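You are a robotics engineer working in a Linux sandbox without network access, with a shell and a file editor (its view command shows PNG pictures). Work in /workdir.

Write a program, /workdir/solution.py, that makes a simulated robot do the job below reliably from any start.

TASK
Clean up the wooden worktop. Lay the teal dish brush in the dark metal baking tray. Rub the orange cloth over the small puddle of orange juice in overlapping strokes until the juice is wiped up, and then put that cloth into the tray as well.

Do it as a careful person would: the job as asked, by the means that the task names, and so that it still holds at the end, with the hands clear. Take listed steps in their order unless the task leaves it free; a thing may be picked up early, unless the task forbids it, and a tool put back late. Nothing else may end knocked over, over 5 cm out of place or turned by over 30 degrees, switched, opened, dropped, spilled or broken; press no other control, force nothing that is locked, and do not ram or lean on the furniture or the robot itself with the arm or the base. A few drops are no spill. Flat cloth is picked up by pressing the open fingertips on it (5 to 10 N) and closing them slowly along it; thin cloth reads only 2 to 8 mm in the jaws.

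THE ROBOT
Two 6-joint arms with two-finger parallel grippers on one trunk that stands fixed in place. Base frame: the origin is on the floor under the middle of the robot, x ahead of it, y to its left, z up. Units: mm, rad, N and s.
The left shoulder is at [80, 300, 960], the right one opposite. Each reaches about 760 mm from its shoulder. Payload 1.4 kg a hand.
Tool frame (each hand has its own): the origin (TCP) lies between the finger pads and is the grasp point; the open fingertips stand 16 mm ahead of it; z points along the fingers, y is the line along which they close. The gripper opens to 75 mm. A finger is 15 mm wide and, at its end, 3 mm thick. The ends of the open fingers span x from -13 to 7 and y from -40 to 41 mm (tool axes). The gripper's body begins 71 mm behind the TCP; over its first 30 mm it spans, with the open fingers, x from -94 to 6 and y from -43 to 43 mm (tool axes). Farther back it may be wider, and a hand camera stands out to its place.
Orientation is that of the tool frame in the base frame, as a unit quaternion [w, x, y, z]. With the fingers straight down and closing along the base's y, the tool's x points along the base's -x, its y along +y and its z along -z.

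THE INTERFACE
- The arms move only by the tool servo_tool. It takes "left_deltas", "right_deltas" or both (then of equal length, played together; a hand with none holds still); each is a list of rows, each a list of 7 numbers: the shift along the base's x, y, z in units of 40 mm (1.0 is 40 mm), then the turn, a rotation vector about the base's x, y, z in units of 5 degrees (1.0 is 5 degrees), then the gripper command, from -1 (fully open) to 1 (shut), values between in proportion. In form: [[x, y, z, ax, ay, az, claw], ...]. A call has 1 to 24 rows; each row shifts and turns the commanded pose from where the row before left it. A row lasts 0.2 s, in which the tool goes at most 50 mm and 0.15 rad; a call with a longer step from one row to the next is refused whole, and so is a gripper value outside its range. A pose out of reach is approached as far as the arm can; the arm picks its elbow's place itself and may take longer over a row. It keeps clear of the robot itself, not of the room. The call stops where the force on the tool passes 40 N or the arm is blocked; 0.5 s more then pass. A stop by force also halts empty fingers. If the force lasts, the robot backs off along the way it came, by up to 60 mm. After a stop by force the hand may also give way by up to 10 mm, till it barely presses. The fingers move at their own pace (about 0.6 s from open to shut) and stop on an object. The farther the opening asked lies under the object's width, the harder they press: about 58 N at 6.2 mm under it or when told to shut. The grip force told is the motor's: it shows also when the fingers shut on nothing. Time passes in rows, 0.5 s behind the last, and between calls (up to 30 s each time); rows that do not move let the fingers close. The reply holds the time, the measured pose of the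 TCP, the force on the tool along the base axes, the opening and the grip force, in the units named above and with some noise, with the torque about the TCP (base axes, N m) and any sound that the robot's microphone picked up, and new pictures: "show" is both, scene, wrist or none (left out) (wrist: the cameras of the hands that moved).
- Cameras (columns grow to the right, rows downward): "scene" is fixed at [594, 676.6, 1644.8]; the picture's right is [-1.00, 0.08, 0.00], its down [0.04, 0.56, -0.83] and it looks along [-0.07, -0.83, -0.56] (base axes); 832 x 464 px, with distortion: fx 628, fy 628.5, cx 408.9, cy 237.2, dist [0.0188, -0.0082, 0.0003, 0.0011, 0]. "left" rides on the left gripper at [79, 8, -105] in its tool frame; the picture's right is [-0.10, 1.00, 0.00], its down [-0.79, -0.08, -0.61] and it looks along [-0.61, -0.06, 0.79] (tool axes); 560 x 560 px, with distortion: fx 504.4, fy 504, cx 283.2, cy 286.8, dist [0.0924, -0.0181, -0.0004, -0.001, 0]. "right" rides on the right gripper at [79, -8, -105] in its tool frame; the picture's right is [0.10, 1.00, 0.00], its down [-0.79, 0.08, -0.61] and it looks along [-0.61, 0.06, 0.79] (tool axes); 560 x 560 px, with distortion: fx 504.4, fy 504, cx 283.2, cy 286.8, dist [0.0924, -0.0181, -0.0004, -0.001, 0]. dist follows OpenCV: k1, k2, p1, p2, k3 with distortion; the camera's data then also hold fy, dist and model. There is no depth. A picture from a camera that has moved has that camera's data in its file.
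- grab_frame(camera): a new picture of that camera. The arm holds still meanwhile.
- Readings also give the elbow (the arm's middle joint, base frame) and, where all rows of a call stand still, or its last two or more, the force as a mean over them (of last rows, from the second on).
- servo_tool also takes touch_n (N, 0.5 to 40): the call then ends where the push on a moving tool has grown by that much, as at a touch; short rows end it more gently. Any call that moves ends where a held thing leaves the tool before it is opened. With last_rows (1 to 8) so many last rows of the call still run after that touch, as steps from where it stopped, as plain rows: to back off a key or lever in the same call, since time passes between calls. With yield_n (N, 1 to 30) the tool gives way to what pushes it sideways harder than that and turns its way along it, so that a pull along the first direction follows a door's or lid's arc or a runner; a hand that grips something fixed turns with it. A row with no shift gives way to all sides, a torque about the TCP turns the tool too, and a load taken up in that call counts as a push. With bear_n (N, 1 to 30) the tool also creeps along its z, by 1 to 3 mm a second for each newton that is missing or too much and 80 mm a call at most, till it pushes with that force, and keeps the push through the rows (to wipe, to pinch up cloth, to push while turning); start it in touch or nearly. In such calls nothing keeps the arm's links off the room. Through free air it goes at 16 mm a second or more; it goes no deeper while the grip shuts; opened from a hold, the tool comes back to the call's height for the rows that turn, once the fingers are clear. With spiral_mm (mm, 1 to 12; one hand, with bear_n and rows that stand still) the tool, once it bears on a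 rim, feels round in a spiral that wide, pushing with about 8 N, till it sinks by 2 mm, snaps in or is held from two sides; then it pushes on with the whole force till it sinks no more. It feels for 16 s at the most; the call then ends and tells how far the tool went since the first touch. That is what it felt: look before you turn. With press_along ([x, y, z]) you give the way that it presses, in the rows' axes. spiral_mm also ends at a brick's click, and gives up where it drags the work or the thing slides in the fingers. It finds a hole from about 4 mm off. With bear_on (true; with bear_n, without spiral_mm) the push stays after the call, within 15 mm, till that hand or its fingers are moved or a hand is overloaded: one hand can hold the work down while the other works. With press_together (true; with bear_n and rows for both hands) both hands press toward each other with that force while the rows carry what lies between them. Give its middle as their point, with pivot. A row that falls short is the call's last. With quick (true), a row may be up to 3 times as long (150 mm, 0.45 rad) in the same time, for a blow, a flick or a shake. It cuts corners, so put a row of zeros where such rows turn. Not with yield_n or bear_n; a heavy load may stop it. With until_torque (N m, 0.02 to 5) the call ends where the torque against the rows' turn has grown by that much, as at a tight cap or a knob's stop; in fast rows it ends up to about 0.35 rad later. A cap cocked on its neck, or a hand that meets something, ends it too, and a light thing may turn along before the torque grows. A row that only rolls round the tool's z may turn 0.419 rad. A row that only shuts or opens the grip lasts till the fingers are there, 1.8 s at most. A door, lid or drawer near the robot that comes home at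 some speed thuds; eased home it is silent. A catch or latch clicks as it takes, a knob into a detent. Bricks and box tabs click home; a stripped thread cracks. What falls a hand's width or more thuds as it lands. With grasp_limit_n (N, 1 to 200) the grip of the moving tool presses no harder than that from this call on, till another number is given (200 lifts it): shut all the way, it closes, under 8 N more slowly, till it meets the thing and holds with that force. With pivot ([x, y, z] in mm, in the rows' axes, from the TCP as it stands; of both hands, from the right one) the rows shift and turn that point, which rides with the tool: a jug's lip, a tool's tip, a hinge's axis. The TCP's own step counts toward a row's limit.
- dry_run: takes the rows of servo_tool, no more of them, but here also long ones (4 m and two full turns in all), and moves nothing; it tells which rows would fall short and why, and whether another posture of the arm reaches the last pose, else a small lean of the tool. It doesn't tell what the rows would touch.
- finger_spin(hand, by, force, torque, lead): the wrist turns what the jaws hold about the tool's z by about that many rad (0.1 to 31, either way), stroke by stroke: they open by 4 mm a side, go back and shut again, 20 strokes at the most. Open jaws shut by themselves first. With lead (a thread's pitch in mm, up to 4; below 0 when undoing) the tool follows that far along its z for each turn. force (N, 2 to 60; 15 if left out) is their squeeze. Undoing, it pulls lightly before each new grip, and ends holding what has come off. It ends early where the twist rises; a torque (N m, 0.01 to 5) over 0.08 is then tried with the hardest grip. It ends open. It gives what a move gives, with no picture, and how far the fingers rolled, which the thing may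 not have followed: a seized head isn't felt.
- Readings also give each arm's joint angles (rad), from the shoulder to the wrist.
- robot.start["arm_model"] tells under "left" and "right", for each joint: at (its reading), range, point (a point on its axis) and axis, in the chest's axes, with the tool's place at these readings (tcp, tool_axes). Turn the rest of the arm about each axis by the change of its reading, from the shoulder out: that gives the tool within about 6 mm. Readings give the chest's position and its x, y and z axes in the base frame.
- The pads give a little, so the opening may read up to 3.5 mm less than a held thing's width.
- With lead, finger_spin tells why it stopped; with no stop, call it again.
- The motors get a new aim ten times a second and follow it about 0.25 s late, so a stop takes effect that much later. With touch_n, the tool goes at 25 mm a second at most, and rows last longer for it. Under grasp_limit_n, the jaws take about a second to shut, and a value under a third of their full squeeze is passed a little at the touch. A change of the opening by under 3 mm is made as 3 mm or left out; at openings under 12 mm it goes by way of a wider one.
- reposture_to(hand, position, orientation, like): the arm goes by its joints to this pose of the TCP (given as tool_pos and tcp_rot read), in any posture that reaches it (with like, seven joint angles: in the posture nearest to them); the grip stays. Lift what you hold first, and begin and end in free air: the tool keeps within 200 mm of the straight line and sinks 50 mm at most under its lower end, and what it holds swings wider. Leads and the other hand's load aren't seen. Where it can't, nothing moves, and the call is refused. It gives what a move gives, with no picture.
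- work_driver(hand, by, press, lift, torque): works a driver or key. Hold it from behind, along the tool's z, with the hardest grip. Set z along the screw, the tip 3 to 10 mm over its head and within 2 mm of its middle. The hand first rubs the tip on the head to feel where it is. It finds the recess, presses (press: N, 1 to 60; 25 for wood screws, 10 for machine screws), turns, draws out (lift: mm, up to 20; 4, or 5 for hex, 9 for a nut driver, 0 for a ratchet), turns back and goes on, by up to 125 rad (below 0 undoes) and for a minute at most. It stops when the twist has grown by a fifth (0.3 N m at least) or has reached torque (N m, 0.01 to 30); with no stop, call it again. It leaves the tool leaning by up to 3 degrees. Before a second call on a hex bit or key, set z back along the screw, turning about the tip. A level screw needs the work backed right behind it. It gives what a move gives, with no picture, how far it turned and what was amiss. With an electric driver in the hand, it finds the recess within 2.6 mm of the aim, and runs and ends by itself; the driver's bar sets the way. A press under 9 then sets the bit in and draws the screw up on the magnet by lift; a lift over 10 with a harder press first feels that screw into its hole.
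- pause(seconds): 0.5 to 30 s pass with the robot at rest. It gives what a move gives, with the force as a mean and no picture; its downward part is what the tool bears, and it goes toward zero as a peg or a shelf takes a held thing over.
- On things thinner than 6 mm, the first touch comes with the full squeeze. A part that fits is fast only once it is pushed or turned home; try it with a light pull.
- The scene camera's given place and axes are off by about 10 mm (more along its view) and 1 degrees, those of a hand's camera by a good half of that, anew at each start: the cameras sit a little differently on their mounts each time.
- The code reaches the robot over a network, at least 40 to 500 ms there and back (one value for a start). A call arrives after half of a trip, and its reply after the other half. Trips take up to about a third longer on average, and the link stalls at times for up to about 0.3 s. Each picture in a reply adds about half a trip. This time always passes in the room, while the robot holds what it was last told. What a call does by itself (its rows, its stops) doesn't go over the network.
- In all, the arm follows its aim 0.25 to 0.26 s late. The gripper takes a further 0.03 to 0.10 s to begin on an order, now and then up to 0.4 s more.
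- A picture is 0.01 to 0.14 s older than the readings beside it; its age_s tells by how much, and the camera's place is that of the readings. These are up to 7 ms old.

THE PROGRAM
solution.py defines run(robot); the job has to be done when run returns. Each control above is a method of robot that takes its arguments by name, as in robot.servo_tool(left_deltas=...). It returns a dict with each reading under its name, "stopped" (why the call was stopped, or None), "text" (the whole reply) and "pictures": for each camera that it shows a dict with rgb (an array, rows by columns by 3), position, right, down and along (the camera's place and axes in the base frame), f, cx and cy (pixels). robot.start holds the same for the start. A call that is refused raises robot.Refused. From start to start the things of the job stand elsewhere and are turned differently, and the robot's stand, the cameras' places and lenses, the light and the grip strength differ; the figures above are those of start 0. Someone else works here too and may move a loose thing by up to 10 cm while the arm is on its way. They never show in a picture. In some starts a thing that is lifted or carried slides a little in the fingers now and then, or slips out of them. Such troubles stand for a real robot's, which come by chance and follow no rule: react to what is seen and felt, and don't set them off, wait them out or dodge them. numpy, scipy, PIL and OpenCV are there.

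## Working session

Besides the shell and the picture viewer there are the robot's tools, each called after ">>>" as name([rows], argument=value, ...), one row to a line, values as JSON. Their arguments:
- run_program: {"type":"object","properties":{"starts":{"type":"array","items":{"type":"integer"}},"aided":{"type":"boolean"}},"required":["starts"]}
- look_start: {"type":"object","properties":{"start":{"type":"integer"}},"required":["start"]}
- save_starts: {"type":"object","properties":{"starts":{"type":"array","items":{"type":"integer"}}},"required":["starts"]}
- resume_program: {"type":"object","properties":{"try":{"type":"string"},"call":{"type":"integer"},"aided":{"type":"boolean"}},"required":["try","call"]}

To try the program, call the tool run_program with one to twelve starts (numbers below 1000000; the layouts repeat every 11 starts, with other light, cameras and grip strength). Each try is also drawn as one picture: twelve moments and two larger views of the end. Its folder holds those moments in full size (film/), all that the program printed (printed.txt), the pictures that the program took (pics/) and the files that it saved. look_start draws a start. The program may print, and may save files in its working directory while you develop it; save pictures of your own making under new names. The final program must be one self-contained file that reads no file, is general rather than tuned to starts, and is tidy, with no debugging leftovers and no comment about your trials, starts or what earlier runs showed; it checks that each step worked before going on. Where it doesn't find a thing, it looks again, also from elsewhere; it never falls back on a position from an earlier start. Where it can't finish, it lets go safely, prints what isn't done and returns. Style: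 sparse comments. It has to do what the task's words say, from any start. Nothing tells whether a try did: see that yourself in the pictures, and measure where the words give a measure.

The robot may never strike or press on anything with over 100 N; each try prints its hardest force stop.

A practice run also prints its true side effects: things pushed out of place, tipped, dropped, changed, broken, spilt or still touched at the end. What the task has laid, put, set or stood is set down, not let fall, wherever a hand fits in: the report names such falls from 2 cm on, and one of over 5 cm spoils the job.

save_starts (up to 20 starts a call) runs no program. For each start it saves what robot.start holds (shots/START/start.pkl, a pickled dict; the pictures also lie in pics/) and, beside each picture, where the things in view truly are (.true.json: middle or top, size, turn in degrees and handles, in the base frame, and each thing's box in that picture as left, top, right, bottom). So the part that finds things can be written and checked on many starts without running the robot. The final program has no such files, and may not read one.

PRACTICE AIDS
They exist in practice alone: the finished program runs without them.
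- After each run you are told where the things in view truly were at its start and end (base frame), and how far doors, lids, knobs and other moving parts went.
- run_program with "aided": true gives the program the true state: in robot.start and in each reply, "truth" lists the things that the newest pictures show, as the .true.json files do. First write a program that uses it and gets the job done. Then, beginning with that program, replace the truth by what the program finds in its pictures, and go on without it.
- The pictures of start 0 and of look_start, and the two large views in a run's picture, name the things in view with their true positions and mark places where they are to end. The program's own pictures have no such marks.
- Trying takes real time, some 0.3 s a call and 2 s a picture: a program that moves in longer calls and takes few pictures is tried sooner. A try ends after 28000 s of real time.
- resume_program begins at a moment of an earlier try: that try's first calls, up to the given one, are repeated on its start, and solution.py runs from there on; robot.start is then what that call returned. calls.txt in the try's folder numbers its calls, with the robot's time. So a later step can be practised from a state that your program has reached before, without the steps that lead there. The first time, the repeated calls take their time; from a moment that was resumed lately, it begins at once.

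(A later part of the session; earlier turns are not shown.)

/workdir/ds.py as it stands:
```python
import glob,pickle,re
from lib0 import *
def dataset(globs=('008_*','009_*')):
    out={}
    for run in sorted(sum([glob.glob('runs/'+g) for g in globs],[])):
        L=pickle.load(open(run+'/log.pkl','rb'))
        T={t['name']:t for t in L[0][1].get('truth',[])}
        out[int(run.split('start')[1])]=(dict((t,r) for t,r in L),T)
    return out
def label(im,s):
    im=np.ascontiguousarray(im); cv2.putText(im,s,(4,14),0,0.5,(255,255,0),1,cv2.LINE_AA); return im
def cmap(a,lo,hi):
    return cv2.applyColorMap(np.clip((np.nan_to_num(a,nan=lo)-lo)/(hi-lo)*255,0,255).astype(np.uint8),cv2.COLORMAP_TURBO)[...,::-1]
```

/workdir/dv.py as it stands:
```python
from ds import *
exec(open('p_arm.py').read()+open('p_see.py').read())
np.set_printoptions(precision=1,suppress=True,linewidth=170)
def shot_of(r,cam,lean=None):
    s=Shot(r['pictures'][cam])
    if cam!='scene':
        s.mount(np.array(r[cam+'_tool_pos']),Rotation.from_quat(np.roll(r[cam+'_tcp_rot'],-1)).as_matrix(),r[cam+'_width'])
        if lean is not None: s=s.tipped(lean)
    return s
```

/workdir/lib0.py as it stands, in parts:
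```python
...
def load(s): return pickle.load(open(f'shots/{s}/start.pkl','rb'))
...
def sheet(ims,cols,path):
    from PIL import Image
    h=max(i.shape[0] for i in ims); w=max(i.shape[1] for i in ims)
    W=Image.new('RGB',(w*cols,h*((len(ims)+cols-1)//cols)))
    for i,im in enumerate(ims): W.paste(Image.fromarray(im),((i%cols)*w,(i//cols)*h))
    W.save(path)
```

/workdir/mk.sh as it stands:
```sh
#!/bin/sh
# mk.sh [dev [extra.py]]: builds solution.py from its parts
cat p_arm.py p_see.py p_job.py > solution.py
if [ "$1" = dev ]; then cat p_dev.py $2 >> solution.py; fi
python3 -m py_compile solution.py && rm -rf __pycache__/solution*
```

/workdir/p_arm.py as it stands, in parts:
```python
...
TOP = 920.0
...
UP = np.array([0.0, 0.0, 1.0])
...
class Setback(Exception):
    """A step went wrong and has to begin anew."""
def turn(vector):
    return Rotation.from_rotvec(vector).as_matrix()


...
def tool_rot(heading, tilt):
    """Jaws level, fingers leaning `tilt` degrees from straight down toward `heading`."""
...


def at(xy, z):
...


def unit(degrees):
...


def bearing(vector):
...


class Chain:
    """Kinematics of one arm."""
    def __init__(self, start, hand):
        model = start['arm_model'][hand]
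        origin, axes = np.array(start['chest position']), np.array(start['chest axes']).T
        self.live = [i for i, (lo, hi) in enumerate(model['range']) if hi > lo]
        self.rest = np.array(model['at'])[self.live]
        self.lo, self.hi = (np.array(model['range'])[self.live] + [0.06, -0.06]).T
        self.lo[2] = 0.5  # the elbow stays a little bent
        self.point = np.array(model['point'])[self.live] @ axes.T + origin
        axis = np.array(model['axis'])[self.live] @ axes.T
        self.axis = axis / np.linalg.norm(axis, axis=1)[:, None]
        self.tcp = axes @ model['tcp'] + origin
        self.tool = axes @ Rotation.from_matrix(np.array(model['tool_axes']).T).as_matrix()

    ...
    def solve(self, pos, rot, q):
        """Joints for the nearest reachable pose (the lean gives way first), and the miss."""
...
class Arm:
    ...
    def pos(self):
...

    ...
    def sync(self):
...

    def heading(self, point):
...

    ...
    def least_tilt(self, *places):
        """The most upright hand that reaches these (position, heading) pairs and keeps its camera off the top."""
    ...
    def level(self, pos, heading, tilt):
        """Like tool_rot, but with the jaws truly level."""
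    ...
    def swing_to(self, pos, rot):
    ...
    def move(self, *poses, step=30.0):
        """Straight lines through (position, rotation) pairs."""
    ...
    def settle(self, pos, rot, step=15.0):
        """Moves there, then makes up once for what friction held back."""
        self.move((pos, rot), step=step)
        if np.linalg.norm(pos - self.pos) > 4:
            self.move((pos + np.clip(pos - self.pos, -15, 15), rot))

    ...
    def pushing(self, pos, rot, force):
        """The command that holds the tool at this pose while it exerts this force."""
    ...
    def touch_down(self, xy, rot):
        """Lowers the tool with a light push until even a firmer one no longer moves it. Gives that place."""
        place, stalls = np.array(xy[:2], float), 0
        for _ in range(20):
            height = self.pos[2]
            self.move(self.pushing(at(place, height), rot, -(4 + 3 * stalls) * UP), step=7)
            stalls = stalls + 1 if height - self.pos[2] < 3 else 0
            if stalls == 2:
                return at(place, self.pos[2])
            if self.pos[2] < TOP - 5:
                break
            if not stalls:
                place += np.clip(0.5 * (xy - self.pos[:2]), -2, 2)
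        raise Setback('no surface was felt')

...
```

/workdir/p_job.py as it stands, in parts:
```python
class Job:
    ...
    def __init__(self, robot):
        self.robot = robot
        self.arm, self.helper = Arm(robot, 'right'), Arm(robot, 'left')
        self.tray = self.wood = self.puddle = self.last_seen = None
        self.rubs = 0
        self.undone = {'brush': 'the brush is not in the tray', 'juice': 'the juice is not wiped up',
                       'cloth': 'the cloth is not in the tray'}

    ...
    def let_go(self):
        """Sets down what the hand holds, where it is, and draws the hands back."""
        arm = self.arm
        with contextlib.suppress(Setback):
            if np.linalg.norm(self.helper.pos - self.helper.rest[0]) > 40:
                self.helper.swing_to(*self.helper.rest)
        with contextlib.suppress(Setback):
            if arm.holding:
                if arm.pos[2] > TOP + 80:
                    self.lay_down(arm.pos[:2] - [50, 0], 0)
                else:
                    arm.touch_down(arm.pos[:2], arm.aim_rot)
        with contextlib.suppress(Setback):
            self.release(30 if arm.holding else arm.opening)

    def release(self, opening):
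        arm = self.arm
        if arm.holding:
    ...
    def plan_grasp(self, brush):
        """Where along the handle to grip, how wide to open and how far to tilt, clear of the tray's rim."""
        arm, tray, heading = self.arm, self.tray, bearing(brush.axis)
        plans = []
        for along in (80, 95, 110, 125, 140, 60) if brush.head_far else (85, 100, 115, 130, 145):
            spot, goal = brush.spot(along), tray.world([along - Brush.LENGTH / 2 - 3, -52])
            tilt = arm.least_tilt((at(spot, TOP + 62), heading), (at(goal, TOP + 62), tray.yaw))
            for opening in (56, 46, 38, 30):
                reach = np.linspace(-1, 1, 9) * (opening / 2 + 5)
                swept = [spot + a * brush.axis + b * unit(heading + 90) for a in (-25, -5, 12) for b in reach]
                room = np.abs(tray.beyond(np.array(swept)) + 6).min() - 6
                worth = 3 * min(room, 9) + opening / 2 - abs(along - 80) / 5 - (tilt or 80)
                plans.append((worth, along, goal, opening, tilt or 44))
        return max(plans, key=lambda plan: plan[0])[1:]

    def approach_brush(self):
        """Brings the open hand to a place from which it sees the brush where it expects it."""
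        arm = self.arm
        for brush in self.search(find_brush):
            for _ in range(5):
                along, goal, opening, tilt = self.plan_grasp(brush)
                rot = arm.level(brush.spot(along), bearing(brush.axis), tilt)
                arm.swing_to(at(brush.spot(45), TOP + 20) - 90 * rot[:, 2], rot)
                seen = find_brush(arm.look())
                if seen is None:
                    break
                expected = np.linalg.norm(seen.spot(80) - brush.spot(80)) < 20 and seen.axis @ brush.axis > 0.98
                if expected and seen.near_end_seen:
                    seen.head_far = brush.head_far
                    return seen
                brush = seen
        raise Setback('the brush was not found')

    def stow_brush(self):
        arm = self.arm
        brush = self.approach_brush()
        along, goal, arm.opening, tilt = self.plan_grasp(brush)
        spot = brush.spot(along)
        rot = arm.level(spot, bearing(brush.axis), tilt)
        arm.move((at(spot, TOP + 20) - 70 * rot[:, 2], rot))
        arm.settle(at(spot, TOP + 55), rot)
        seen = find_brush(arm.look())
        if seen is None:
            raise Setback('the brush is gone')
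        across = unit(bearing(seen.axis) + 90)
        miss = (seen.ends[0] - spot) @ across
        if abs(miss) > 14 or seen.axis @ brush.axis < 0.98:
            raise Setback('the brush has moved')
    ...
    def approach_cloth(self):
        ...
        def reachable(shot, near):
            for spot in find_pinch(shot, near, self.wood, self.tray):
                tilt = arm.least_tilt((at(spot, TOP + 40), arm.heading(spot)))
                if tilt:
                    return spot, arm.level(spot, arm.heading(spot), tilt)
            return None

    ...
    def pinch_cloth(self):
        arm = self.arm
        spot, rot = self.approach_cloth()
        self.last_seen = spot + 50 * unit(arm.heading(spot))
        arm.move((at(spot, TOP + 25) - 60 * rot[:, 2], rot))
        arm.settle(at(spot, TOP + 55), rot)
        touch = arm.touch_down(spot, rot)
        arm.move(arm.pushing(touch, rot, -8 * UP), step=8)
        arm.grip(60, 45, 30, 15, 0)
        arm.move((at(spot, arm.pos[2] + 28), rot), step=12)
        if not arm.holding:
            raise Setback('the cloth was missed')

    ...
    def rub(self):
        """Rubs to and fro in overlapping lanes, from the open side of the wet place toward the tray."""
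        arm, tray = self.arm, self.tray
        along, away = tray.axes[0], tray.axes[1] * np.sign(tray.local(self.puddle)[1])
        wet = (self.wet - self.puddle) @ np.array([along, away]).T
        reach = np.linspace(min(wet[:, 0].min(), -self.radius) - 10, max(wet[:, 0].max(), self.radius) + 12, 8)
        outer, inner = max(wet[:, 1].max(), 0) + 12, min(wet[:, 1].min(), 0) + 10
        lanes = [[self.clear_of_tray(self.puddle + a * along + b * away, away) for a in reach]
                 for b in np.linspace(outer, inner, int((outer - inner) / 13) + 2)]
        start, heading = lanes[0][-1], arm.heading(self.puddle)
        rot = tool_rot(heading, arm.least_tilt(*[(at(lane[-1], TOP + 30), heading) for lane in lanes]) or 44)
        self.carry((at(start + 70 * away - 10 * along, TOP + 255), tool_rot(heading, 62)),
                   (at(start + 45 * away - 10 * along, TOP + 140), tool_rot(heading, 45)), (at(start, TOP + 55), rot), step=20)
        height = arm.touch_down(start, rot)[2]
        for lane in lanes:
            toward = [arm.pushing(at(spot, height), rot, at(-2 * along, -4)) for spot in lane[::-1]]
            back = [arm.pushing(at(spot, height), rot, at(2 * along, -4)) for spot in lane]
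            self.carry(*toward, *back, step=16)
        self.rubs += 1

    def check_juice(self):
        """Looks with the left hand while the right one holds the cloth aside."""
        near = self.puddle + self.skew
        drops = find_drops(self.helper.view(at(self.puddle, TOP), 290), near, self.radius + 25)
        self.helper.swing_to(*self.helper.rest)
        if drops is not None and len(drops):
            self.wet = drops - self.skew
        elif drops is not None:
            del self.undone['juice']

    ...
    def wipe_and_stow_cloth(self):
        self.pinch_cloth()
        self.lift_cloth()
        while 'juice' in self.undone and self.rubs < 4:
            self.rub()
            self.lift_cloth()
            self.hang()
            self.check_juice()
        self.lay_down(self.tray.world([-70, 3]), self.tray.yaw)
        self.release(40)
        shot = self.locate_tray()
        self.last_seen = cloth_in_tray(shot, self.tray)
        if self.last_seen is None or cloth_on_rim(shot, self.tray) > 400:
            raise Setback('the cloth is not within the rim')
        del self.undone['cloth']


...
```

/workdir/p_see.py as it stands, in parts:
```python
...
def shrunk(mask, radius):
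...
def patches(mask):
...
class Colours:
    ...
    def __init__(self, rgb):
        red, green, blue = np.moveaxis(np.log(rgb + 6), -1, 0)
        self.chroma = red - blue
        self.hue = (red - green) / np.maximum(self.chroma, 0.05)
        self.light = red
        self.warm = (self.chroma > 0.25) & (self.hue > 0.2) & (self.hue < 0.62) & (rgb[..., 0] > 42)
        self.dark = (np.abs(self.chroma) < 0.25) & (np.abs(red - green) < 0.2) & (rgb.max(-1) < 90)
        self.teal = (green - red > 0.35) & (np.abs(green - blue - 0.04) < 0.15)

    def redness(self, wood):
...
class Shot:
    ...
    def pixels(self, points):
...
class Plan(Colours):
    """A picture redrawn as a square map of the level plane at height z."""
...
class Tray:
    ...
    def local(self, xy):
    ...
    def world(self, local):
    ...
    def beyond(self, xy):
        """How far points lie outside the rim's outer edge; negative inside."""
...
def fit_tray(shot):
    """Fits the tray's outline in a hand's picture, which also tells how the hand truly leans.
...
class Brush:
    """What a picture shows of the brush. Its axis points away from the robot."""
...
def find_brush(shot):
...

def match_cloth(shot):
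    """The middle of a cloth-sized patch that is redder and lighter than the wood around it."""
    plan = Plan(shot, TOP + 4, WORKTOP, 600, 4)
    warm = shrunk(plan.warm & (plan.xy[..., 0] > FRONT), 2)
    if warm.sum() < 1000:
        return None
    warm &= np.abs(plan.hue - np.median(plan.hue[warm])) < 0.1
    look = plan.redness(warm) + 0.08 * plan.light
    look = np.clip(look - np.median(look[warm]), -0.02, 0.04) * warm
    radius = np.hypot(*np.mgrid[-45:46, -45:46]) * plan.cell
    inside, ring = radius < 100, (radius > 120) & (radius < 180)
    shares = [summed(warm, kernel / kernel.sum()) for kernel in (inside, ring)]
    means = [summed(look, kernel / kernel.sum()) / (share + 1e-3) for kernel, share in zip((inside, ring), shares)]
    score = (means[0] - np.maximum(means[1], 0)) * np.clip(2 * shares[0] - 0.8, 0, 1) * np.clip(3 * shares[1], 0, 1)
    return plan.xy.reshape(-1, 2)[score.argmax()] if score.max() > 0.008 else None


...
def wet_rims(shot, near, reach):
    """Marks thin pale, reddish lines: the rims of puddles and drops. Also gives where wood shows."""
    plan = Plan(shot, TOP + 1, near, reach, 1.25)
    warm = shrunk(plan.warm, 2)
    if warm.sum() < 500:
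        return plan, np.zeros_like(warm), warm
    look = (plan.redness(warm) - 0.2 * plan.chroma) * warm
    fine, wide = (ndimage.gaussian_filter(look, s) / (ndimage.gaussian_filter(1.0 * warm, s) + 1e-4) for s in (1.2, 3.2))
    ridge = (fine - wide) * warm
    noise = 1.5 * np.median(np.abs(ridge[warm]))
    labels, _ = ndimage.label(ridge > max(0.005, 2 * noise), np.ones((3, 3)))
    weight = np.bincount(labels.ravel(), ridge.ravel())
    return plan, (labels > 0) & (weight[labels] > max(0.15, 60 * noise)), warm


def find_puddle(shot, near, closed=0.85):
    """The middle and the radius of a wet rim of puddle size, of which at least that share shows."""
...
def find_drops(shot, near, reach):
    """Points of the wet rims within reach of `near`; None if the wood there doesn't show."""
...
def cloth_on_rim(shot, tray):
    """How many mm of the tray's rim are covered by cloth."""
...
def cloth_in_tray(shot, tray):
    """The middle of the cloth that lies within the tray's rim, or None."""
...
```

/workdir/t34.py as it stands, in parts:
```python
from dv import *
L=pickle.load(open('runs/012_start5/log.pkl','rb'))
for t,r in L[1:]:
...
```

View /workdir/pics/a.png

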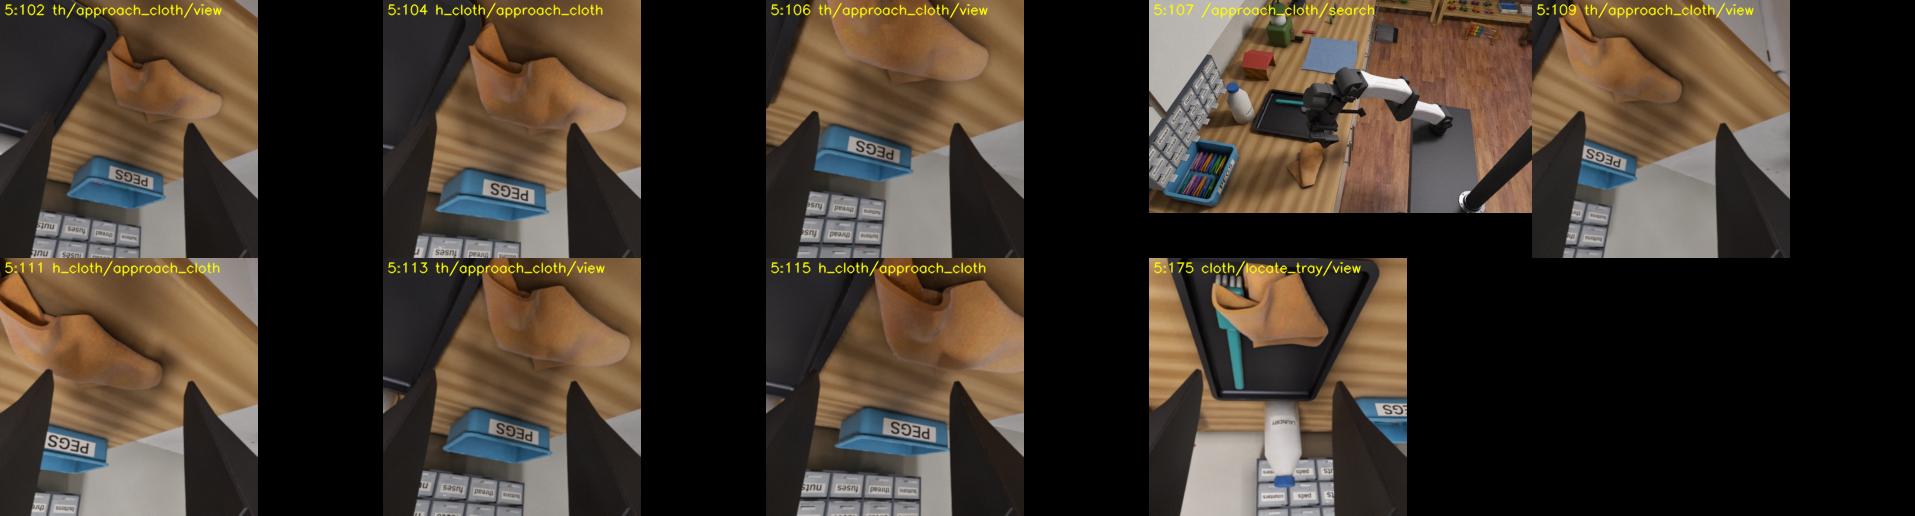

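```bash
cd /workdir && cat > t35.py <<'E'
from dv import *
import glob,sys
ims=[]
for run in sorted(glob.glob('runs/01[12]_*')):
    L=pickle.load(open(run+'/log.pkl','rb')); k=0
    for t,r in L[1:]:
        if 'check_juice' in t and k<2:
            k+=1
            s=shot_of(r,'left'); near=r['puddle']+r['skew']
            plan,rims,warm=wet_rims(s,near,100)
            look = (plan.redness(warm) - 0.2 * plan.chroma) * warm
            fine, wide = (ndimage.gaussian_filter(look, s) / (ndimage.gaussian_filter(1.0 * warm, s) + 1e-4) for s in (1.2, 3.2))
            ridge=(fine-wide)*warm; edge=ndimage.distance_transform_edt(warm)*plan.cell; dist=np.linalg.norm(plan.xy-near,axis=-1)
            print(run[5:],r['n'],'noise %.4f'%(1.5*np.median(np.abs(ridge[warm]))),[('d%d e%d n%d pk%.3f w%.2f'%(np.median(dist[p]),np.median(edge[p]),p.sum(),ridge[p].max(),ridge[p].sum())) for p in patches(rims) if np.median(dist[p])<68 and p.sum()>5])
            u,v=s.pixels(np.dstack([plan.xy,np.full(plan.xy.shape[:2],921.)]))
            im=cv2.remap(r['pictures']['left']['rgb'],u,v,cv2.INTER_LINEAR); im2=im.copy(); im2[rims]=(255,0,0); im2[~warm]//=2
            x=cv2.resize(np.ascontiguousarray(im2[::-1,::-1]),None,fx=1.3,fy=1.3); cv2.putText(x,run[5:]+' %d'%r['n'],(2,12),0,0.4,(255,255,0),1); ims.append(x)
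sheet(ims,6,'pics/a.png')
ch=Chain(L[0][1],'right')
for el in (0.5,0.6,0.7,0.8):
    ch.lo[2]=el
    for z in (940,980):
        out=[]
        for tilt in (26,30,34,38,42,46):
            for R in range(480,700,4):
                p=np.array([60+R,-300,z]); 
                if ch.solve(p,tool_rot(0,tilt),np.array([0,.5,1.1,1,1.57,0]))[1]>0.3: break
            out.append(R-4)
        print(el,z,out)
E
python3 t35.py
```

```text
011_start1 71 noise 0.0028 []
011_start7 69 noise 0.0028 ['d20 e13 n197 pk0.028 w2.70', 'd38 e24 n75 pk0.011 w0.59', 'd31 e43 n36 pk0.013 w0.33']
011_start7 85 noise 0.0027 ['d39 e8 n24 pk0.010 w0.17']
012_start0 95 noise 0.0030 ['d58 e7 n31 pk0.012 w0.26']
012_start3 81 noise 0.0029 ['d44 e21 n58 pk0.015 w0.62', 'd21 e6 n27 pk0.012 w0.25']
012_start3 98 noise 0.0029 []
012_start5 76 noise 0.0026 ['d24 e6 n41 pk0.011 w0.30', 'd35 e7 n28 pk0.010 w0.19']
012_start5 90 noise 0.0026 ['d31 e7 n44 pk0.009 w0.29', 'd66 e8 n34 pk0.010 w0.23', 'd23 e5 n25 pk0.011 w0.19']
012_start6 78 noise 0.0031 ['d63 e6 n37 pk0.010 w0.28']
012_start7 73 noise 0.0028 ['d24 e5 n25 pk0.011 w0.20', 'd61 e8 n22 pk0.012 w0.18']
012_start7 87 noise 0.0026 ['d32 e8 n42 pk0.012 w0.33', 'd66 e7 n26 pk0.010 w0.18']
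0.5 940 [552, 568, 588, 604, 624, 640]
0.5 980 [528, 548, 568, 588, 608, 624]
0.6 940 [544, 564, 584, 600, 620, 636]
0.6 980 [524, 544, 564, 584, 600, 620]
0.7 940 [540, 560, 576, 596, 616, 632]
0.7 980 [520, 540, 556, 576, 596, 616]
0.8 940 [532, 552, 572, 588, 608, 624]
0.8 980 [512, 532, 552, 568, 588, 608]
```

View /workdir/pics/a.png

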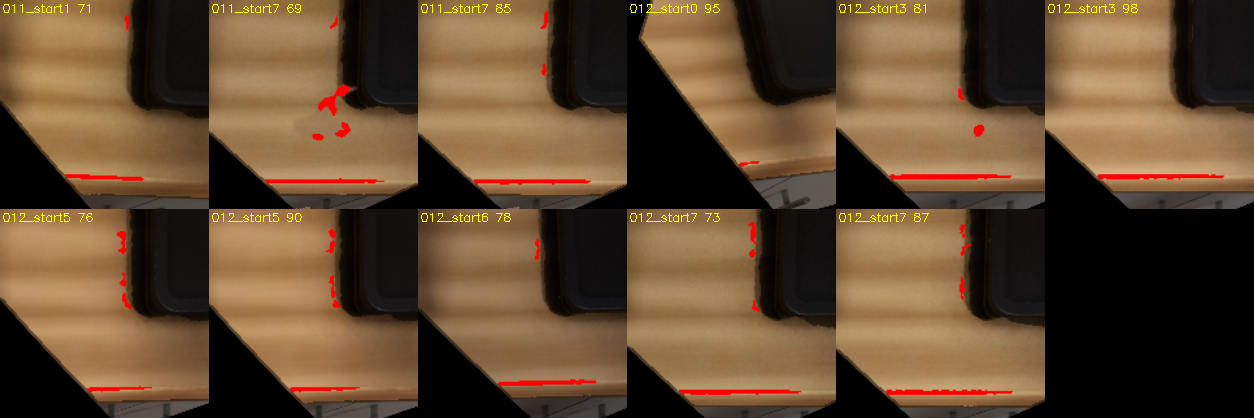

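```bash
cd /workdir && python3 - <<'E'
def sub(s,a,b):
    assert s.count(a)==1,a
    return s.replace(a,b)
s=open('p_arm.py').read()
s=sub(s,"self.lo[2] = 0.5 ","self.lo[2] = 0.65 ")
s=sub(s,"np.clip(pos - self.pos, -15, 15)","np.clip(0.6 * (pos - self.pos), -10, 10)")
s=sub(s,"""        place, stalls = np.array(xy[:2], float), 0
        for _ in range(20):
            height = self.pos[2]
            self.move(self.pushing(at(place, height), rot, -(4 + 3 * stalls) * UP), step=7)
            stalls = stalls + 1 if height - self.pos[2] < 3 else 0
            if stalls == 2:
                return at(place, self.pos[2])
            if self.pos[2] < TOP - 5:
                break
            if not stalls:
                place += np.clip(0.5 * (xy - self.pos[:2]), -2, 2)
""","""        place, stalls = at(xy, self.pos[2]), 0
        while place[2] > TOP - 5:
            self.move(self.pushing(place, rot, -(4 + 3 * stalls) * UP), step=7)
            stalls = stalls + 1 if place[2] - self.pos[2] < 3 else 0
            place[2] = min(place[2], self.pos[2])
            if stalls == 2:
                return place
            if not stalls:
                place[:2] += np.clip(0.5 * (xy - self.pos[:2]), -2, 2)
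""")
open('p_arm.py','w').write(s)

s=open('p_see.py').read()
s=sub(s,'''def match_cloth(shot):''','''def handle_offset(shot, spot, heading):
    """How far to the left of `spot` the handle passes in a close picture; None if no handle is there."""
    plan = Plan(shot, Brush.LEVEL, spot, 50, 1.5)
    along, across = np.array([unit(heading), unit(heading + 90)]) @ (plan.xy[plan.teal] - spot).T
    across = across[(along > 5) & (along < 30)]
    return across.mean() if len(across) > 60 and across.std() < 8 else None


def match_cloth(shot):''')
s=sub(s,"""    weight = np.bincount(labels.ravel(), ridge.ravel())
""","""    fringe = 0.006 * ~shrunk(warm, 8)  # the edge of a shadow looks much like a faint rim
    weight = np.bincount(labels.ravel(), (ridge - fringe).ravel())
""")
open('p_see.py','w').write(s)

s=open('p_job.py').read()
s=sub(s,"""        seen = find_brush(arm.look())
        if seen is None:
            raise Setback('the brush is gone')
        across = unit(bearing(seen.axis) + 90)
        miss = (seen.ends[0] - spot) @ across
        if abs(miss) > 14 or seen.axis @ brush.axis < 0.98:
            raise Setback('the brush has moved')
        spot = spot + miss * across
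""","""        miss = handle_offset(arm.look(), spot, heading)
        if miss is None or abs(miss) > 14:
            raise Setback('the brush has moved')
        spot = spot + miss * unit(heading + 90)
""")
s=sub(s,"""        spot = brush.spot(along)
        rot = arm.level(spot, bearing(brush.axis), tilt)
""","""        spot, heading = brush.spot(along), bearing(brush.axis)
        rot = arm.level(spot, heading, tilt)
""")
s=sub(s,"(at(spot, TOP + 62), heading), (at(goal, TOP + 62), tray.yaw)","(at(spot, TOP + 40), heading), (at(goal, TOP + 40), tray.yaw)")
s=sub(s,"""            self.release(30 if arm.holding else arm.opening)
""","""            self.release(30 if arm.holding else arm.opening)
            arm.swing_to(*arm.rest)
            arm.sync()
""")
s=sub(s,"""        arm.move(arm.pushing(touch, rot, -8 * UP), step=8)
""","""        self.rub_height = min(self.rub_height, touch[2])
        arm.move(arm.pushing(touch, rot, -8 * UP), step=8)
""")
s=sub(s,"arm.least_tilt((at(spot, TOP + 40), arm.heading(spot)))","arm.least_tilt((at(spot, TOP + 30), arm.heading(spot)))")
s=sub(s,"(at(lane[-1], TOP + 30), heading)","(at(lane[-1], TOP + 55), heading)")
s=sub(s,"""        height = arm.touch_down(start, rot)[2]
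""","")
s=sub(s,"""            toward = [arm.pushing(at(spot, height), rot, at(-2 * along, -4)) for spot in lane[::-1]]
            back = [arm.pushing(at(spot, height), rot, at(2 * along, -4)) for spot in lane]
""","""            toward = [arm.pushing(at(spot, self.rub_height), rot, at(-2 * along, -3)) for spot in lane[::-1]]
            back = [arm.pushing(at(spot, self.rub_height), rot, at(2 * along, -3)) for spot in lane]
""")
s=sub(s,"""        self.rubs = 0
""","""        self.radius = self.obstacles = self.skew = self.wet = None
        self.rubs, self.rub_height = 0, TOP + 35
""")
s=sub(s,"self.tray.world([-70, 3])","self.tray.world([-55, 3])")
open('p_job.py','w').write(s)
E
cat > t36.py <<'E'
from dv import *
import glob,sys,re
for run in sorted(glob.glob('runs/'+sys.argv[1])):
    L=pickle.load(open(run+'/log.pkl','rb')); out=[]
    for t,r in L[1:]:
        lean=lambda: turn(np.radians(bearing(np.array(r['right_tool_pos'][:2])-[60,-300]))*UP)@r['lean']
        if 'check_juice' in t:
            d=find_drops(shot_of(r,'left'),r['puddle']+r['skew'],58); out.append('drops %s'%(None if d is None else len(d)))
        if t.endswith('locate_puddle/view') or t=='locate_puddle/view':
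            cam=list(r['pictures'])[0]
            if cam=='left': p=find_puddle(shot_of(r,cam),r['puddle'],0.7); out.append('pudL %s'%(p and round(p[1])))
        if t=='stow_brush':
            R=Rotation.from_quat(np.roll(r['right_tcp_rot'],-1)).as_matrix()
            o=handle_offset(shot_of(r,'right',lean()),np.array(r['right_tool_pos'][:2]),bearing(R[:,1])-90); out.append('off %s'%(o and round(o,1)))
        if t.endswith('cloth/locate_tray/view'):
            f=fit_tray(shot_of(r,'right',lean())); out.append('rim %s in %s'%(cloth_on_rim(f[1],f[0]),f[0].local(cloth_in_tray(f[1],f[0]))))
    print(run[5:],'; '.join(out))
E
python3 t36.py '01[12]_*'; ./mk.sh dev
```

```text
011_start1 off 1.1; pudL 31; drops 0; rim 8.0 in [12.7 16.2]
011_start7 off 3.4; pudL 33; drops 424; drops 0; drops 0; rim 0.0 in [-4.5 15.9]
012_start0 off -0.4; off 2.3; pudL 26; drops 0; rim 41.0 in [13.   1.4]
012_start2 off None; off None; off None; off None; off None; off None; off None
012_start3 off -1.9; pudL 31; drops 83; drops 0; rim 0.0 in [13.8 16.1]
012_start5 off 1.7; pudL 32; drops 0; drops 0; drops 0; drops 0; rim 2.0 in [-69.9   3.8]
012_start6 off -3.7; pudL 31; drops 0; rim 0.0 in [ 2.2 23.8]
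012_start7 off 5.4; pudL 33; drops 0; drops 0; drops 0; drops 0; rim 0.0 in [17.8  1.2]
```

```bash
cd /workdir && cat > t37.py <<'E'
from dv import *
ims=[]
for run,n in (('012_start2',11),('012_start2',22),('012_start3',None),('012_start0',11),('012_start0',108),('012_start5',175)):
    L=pickle.load(open('runs/'+run+'/log.pkl','rb'))
    r=[r for t,r in L[1:] if r['n']==n or (n is None and t=='stow_brush')][0]
    lean=turn(np.radians(bearing(np.array(r['right_tool_pos'][:2])-[60,-300]))*UP)@r['lean']
    s=shot_of(r,'right',lean); print(run,np.degrees(r['lean']),s.eye,r['right_tool_pos'])
    if r['n']<50: plan=Plan(s,Brush.LEVEL,np.array(r['right_tool_pos'][:2]),100,1); m=plan.teal; z=Brush.LEVEL
    else:
        tray,s=fit_tray(s); z=942; plan=Plan(s,z,tray.centre,200,2); gap=tray.beyond(plan.xy); m=(gap>-9)&(gap<-5)
    u,v=s.pixels(np.dstack([plan.xy,np.full(plan.xy.shape[:2],z)]))
    im=cv2.remap(r['pictures']['right']['rgb'],u,v,cv2.INTER_LINEAR); im[m]=im[m]//2+[120,0,0]; im[100,:]=255
    ims.append(cv2.resize(np.ascontiguousarray(im[::-1,::-1]),None,fx=1.3,fy=1.3))
sheet(ims,6,'pics/a.png')
E
python3 t37.py
```

```text
012_start2 [ 0.6 -2.7  0. ] [ 443.7 -397.   994.2] [573.1, -411.2, 974.9]
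012_start2 [ 0.6 -2.7  0. ] [ 446.9 -396.6  995.5] [576.9, -410.8, 977.1]
012_start3 [1.6 1.8 0. ] [ 403.  -293.6 1030.8] [517.6, -330.7, 975.0]
012_start0 [-2.   0.6  0. ] [ 430.9 -472.6 1008.5] [557.7, -457.4, 975.7]
012_start0 [-1.9  0.8  0. ] [ 370.6 -280.1 1142. ] [483.5, -274.2, 1074.6]
012_start5 [-0.2  2.3  0. ] [ 330.8 -244.7 1163.4] [442.6, -227.2, 1093.6]
```

View /workdir/pics/a.png

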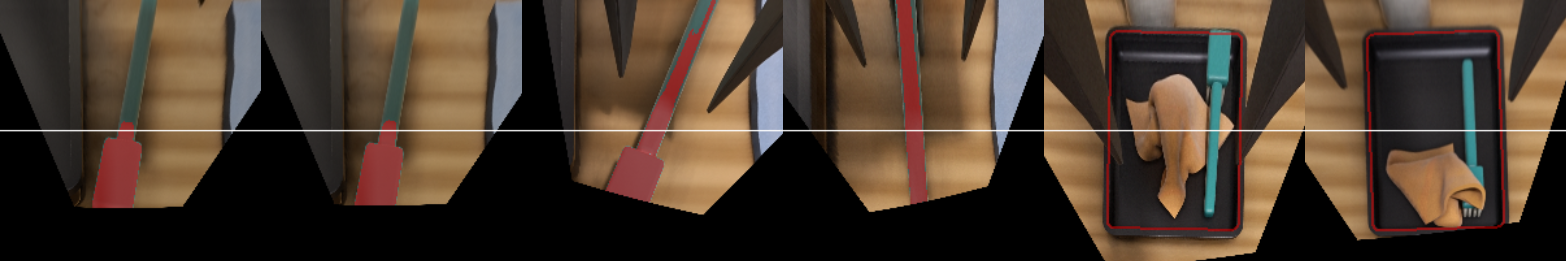

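```bash
cd /workdir && cat > t38.py <<'E'
from dv import *
import glob
np.set_printoptions(precision=2)
for run in sorted(glob.glob('runs/01[12]_*')):
    L=pickle.load(open(run+'/log.pkl','rb'))
    r=[r for t,r in L[1:] if t=='stow_brush'][0]
    lean=turn(np.radians(bearing(np.array(r['right_tool_pos'][:2])-[60,-300]))*UP)@r['lean']
    s=shot_of(r,'right',lean); R=Rotation.from_quat(np.roll(r['right_tcp_rot'],-1)).as_matrix(); h=bearing(R[:,1])-90
    print(run[5:],end=' ')
    for a in (0,15,30,60,100):
        P=np.array([at(np.array(r['right_tool_pos'][:2])+a*unit(h)+b*unit(h+90),942) for b in range(-20,21)])[None]
        u,v=s.pixels(P); c=np.log(cv2.remap(s.rgb,u,v,cv2.INTER_LINEAR)[0]+6); i=np.argsort(c[:,0]-c[:,1])[4]
        print('%.2f/%.2f'%(c[i,1]-c[i,0],c[i,1]-c[i,2]),end='  ')
    print()
E
python3 t38.py
```

```text
011_start1 0.92/-0.03  0.87/-0.02  0.63/0.03  0.51/0.04  0.51/0.06  
011_start7 0.86/-0.03  0.80/-0.05  0.71/-0.03  0.44/0.02  0.35/0.02  
012_start0 0.73/0.01  0.59/0.03  0.52/0.05  0.45/0.04  0.43/0.05  
012_start2 0.52/0.04  0.26/0.11  0.25/0.09  0.23/0.10  0.28/0.07  
012_start3 0.80/-0.02  0.75/-0.02  0.44/0.03  0.39/0.04  0.33/0.03  
012_start5 0.93/-0.04  0.88/-0.03  0.84/-0.03  0.60/-0.02  0.38/0.03  
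012_start6 0.84/-0.03  0.78/-0.03  0.68/-0.02  0.36/0.03  0.33/0.03  
012_start7 0.85/-0.05  0.80/-0.04  0.70/-0.03  0.44/0.02  0.34/0.01  
```

```bash
cd /workdir && python3 - <<'E'
def sub(s,a,b):
    assert s.count(a)==1,a
    return s.replace(a,b)
s=open('p_see.py').read()
s=sub(s,"""        self.teal = (green - red > 0.35) & (np.abs(green - blue - 0.04) < 0.15)
""","""        self.cyan = (green - red) * (np.abs(green - blue - 0.04) < 0.15)
        self.teal = self.cyan > 0.35
""")
s=sub(s,"""    along, across = np.array([unit(heading), unit(heading + 90)]) @ (plan.xy[plan.teal] - spot).T
    across = across[(along > 5) & (along < 30)]
""","""    along, across = np.moveaxis((plan.xy - spot) @ np.array([unit(heading), unit(heading + 90)]).T, -1, 0)
    cyan = plan.cyan * (plan.seen & (along > 5) & (along < 30))
    across = across[cyan > max(0.13, 0.5 * np.sort(cyan, None)[-50])]
""")
open('p_see.py','w').write(s)
s=open('p_job.py').read()
s=sub(s,"cloth_on_rim(shot, self.tray) > 400","cloth_on_rim(shot, self.tray) > 80")
open('p_job.py','w').write(s)
E
python3 t36.py '01[12]_*'; ./mk.sh dev
```

```text
011_start1 off 1.1; pudL 31; drops 0; rim 8.0 in [12.7 16.2]
011_start7 off 3.4; pudL 33; drops 424; drops 0; drops 0; rim 0.0 in [-4.5 15.9]
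012_start0 off -0.5; off 2.1; pudL 26; drops 0; rim 41.0 in [13.   1.4]
012_start2 off 2.9; off 2.0; off 0.9; off 1.6; off 1.1; off 2.6; off 1.3
012_start3 off -1.9; pudL 31; drops 83; drops 0; rim 0.0 in [13.8 16.1]
012_start5 off 1.7; pudL 32; drops 0; drops 0; drops 0; drops 0; rim 2.0 in [-69.9   3.8]
012_start6 off -3.7; pudL 31; drops 0; rim 0.0 in [ 2.2 23.8]
012_start7 off 5.4; pudL 33; drops 0; drops 0; drops 0; drops 0; rim 0.0 in [17.8  1.2]
```

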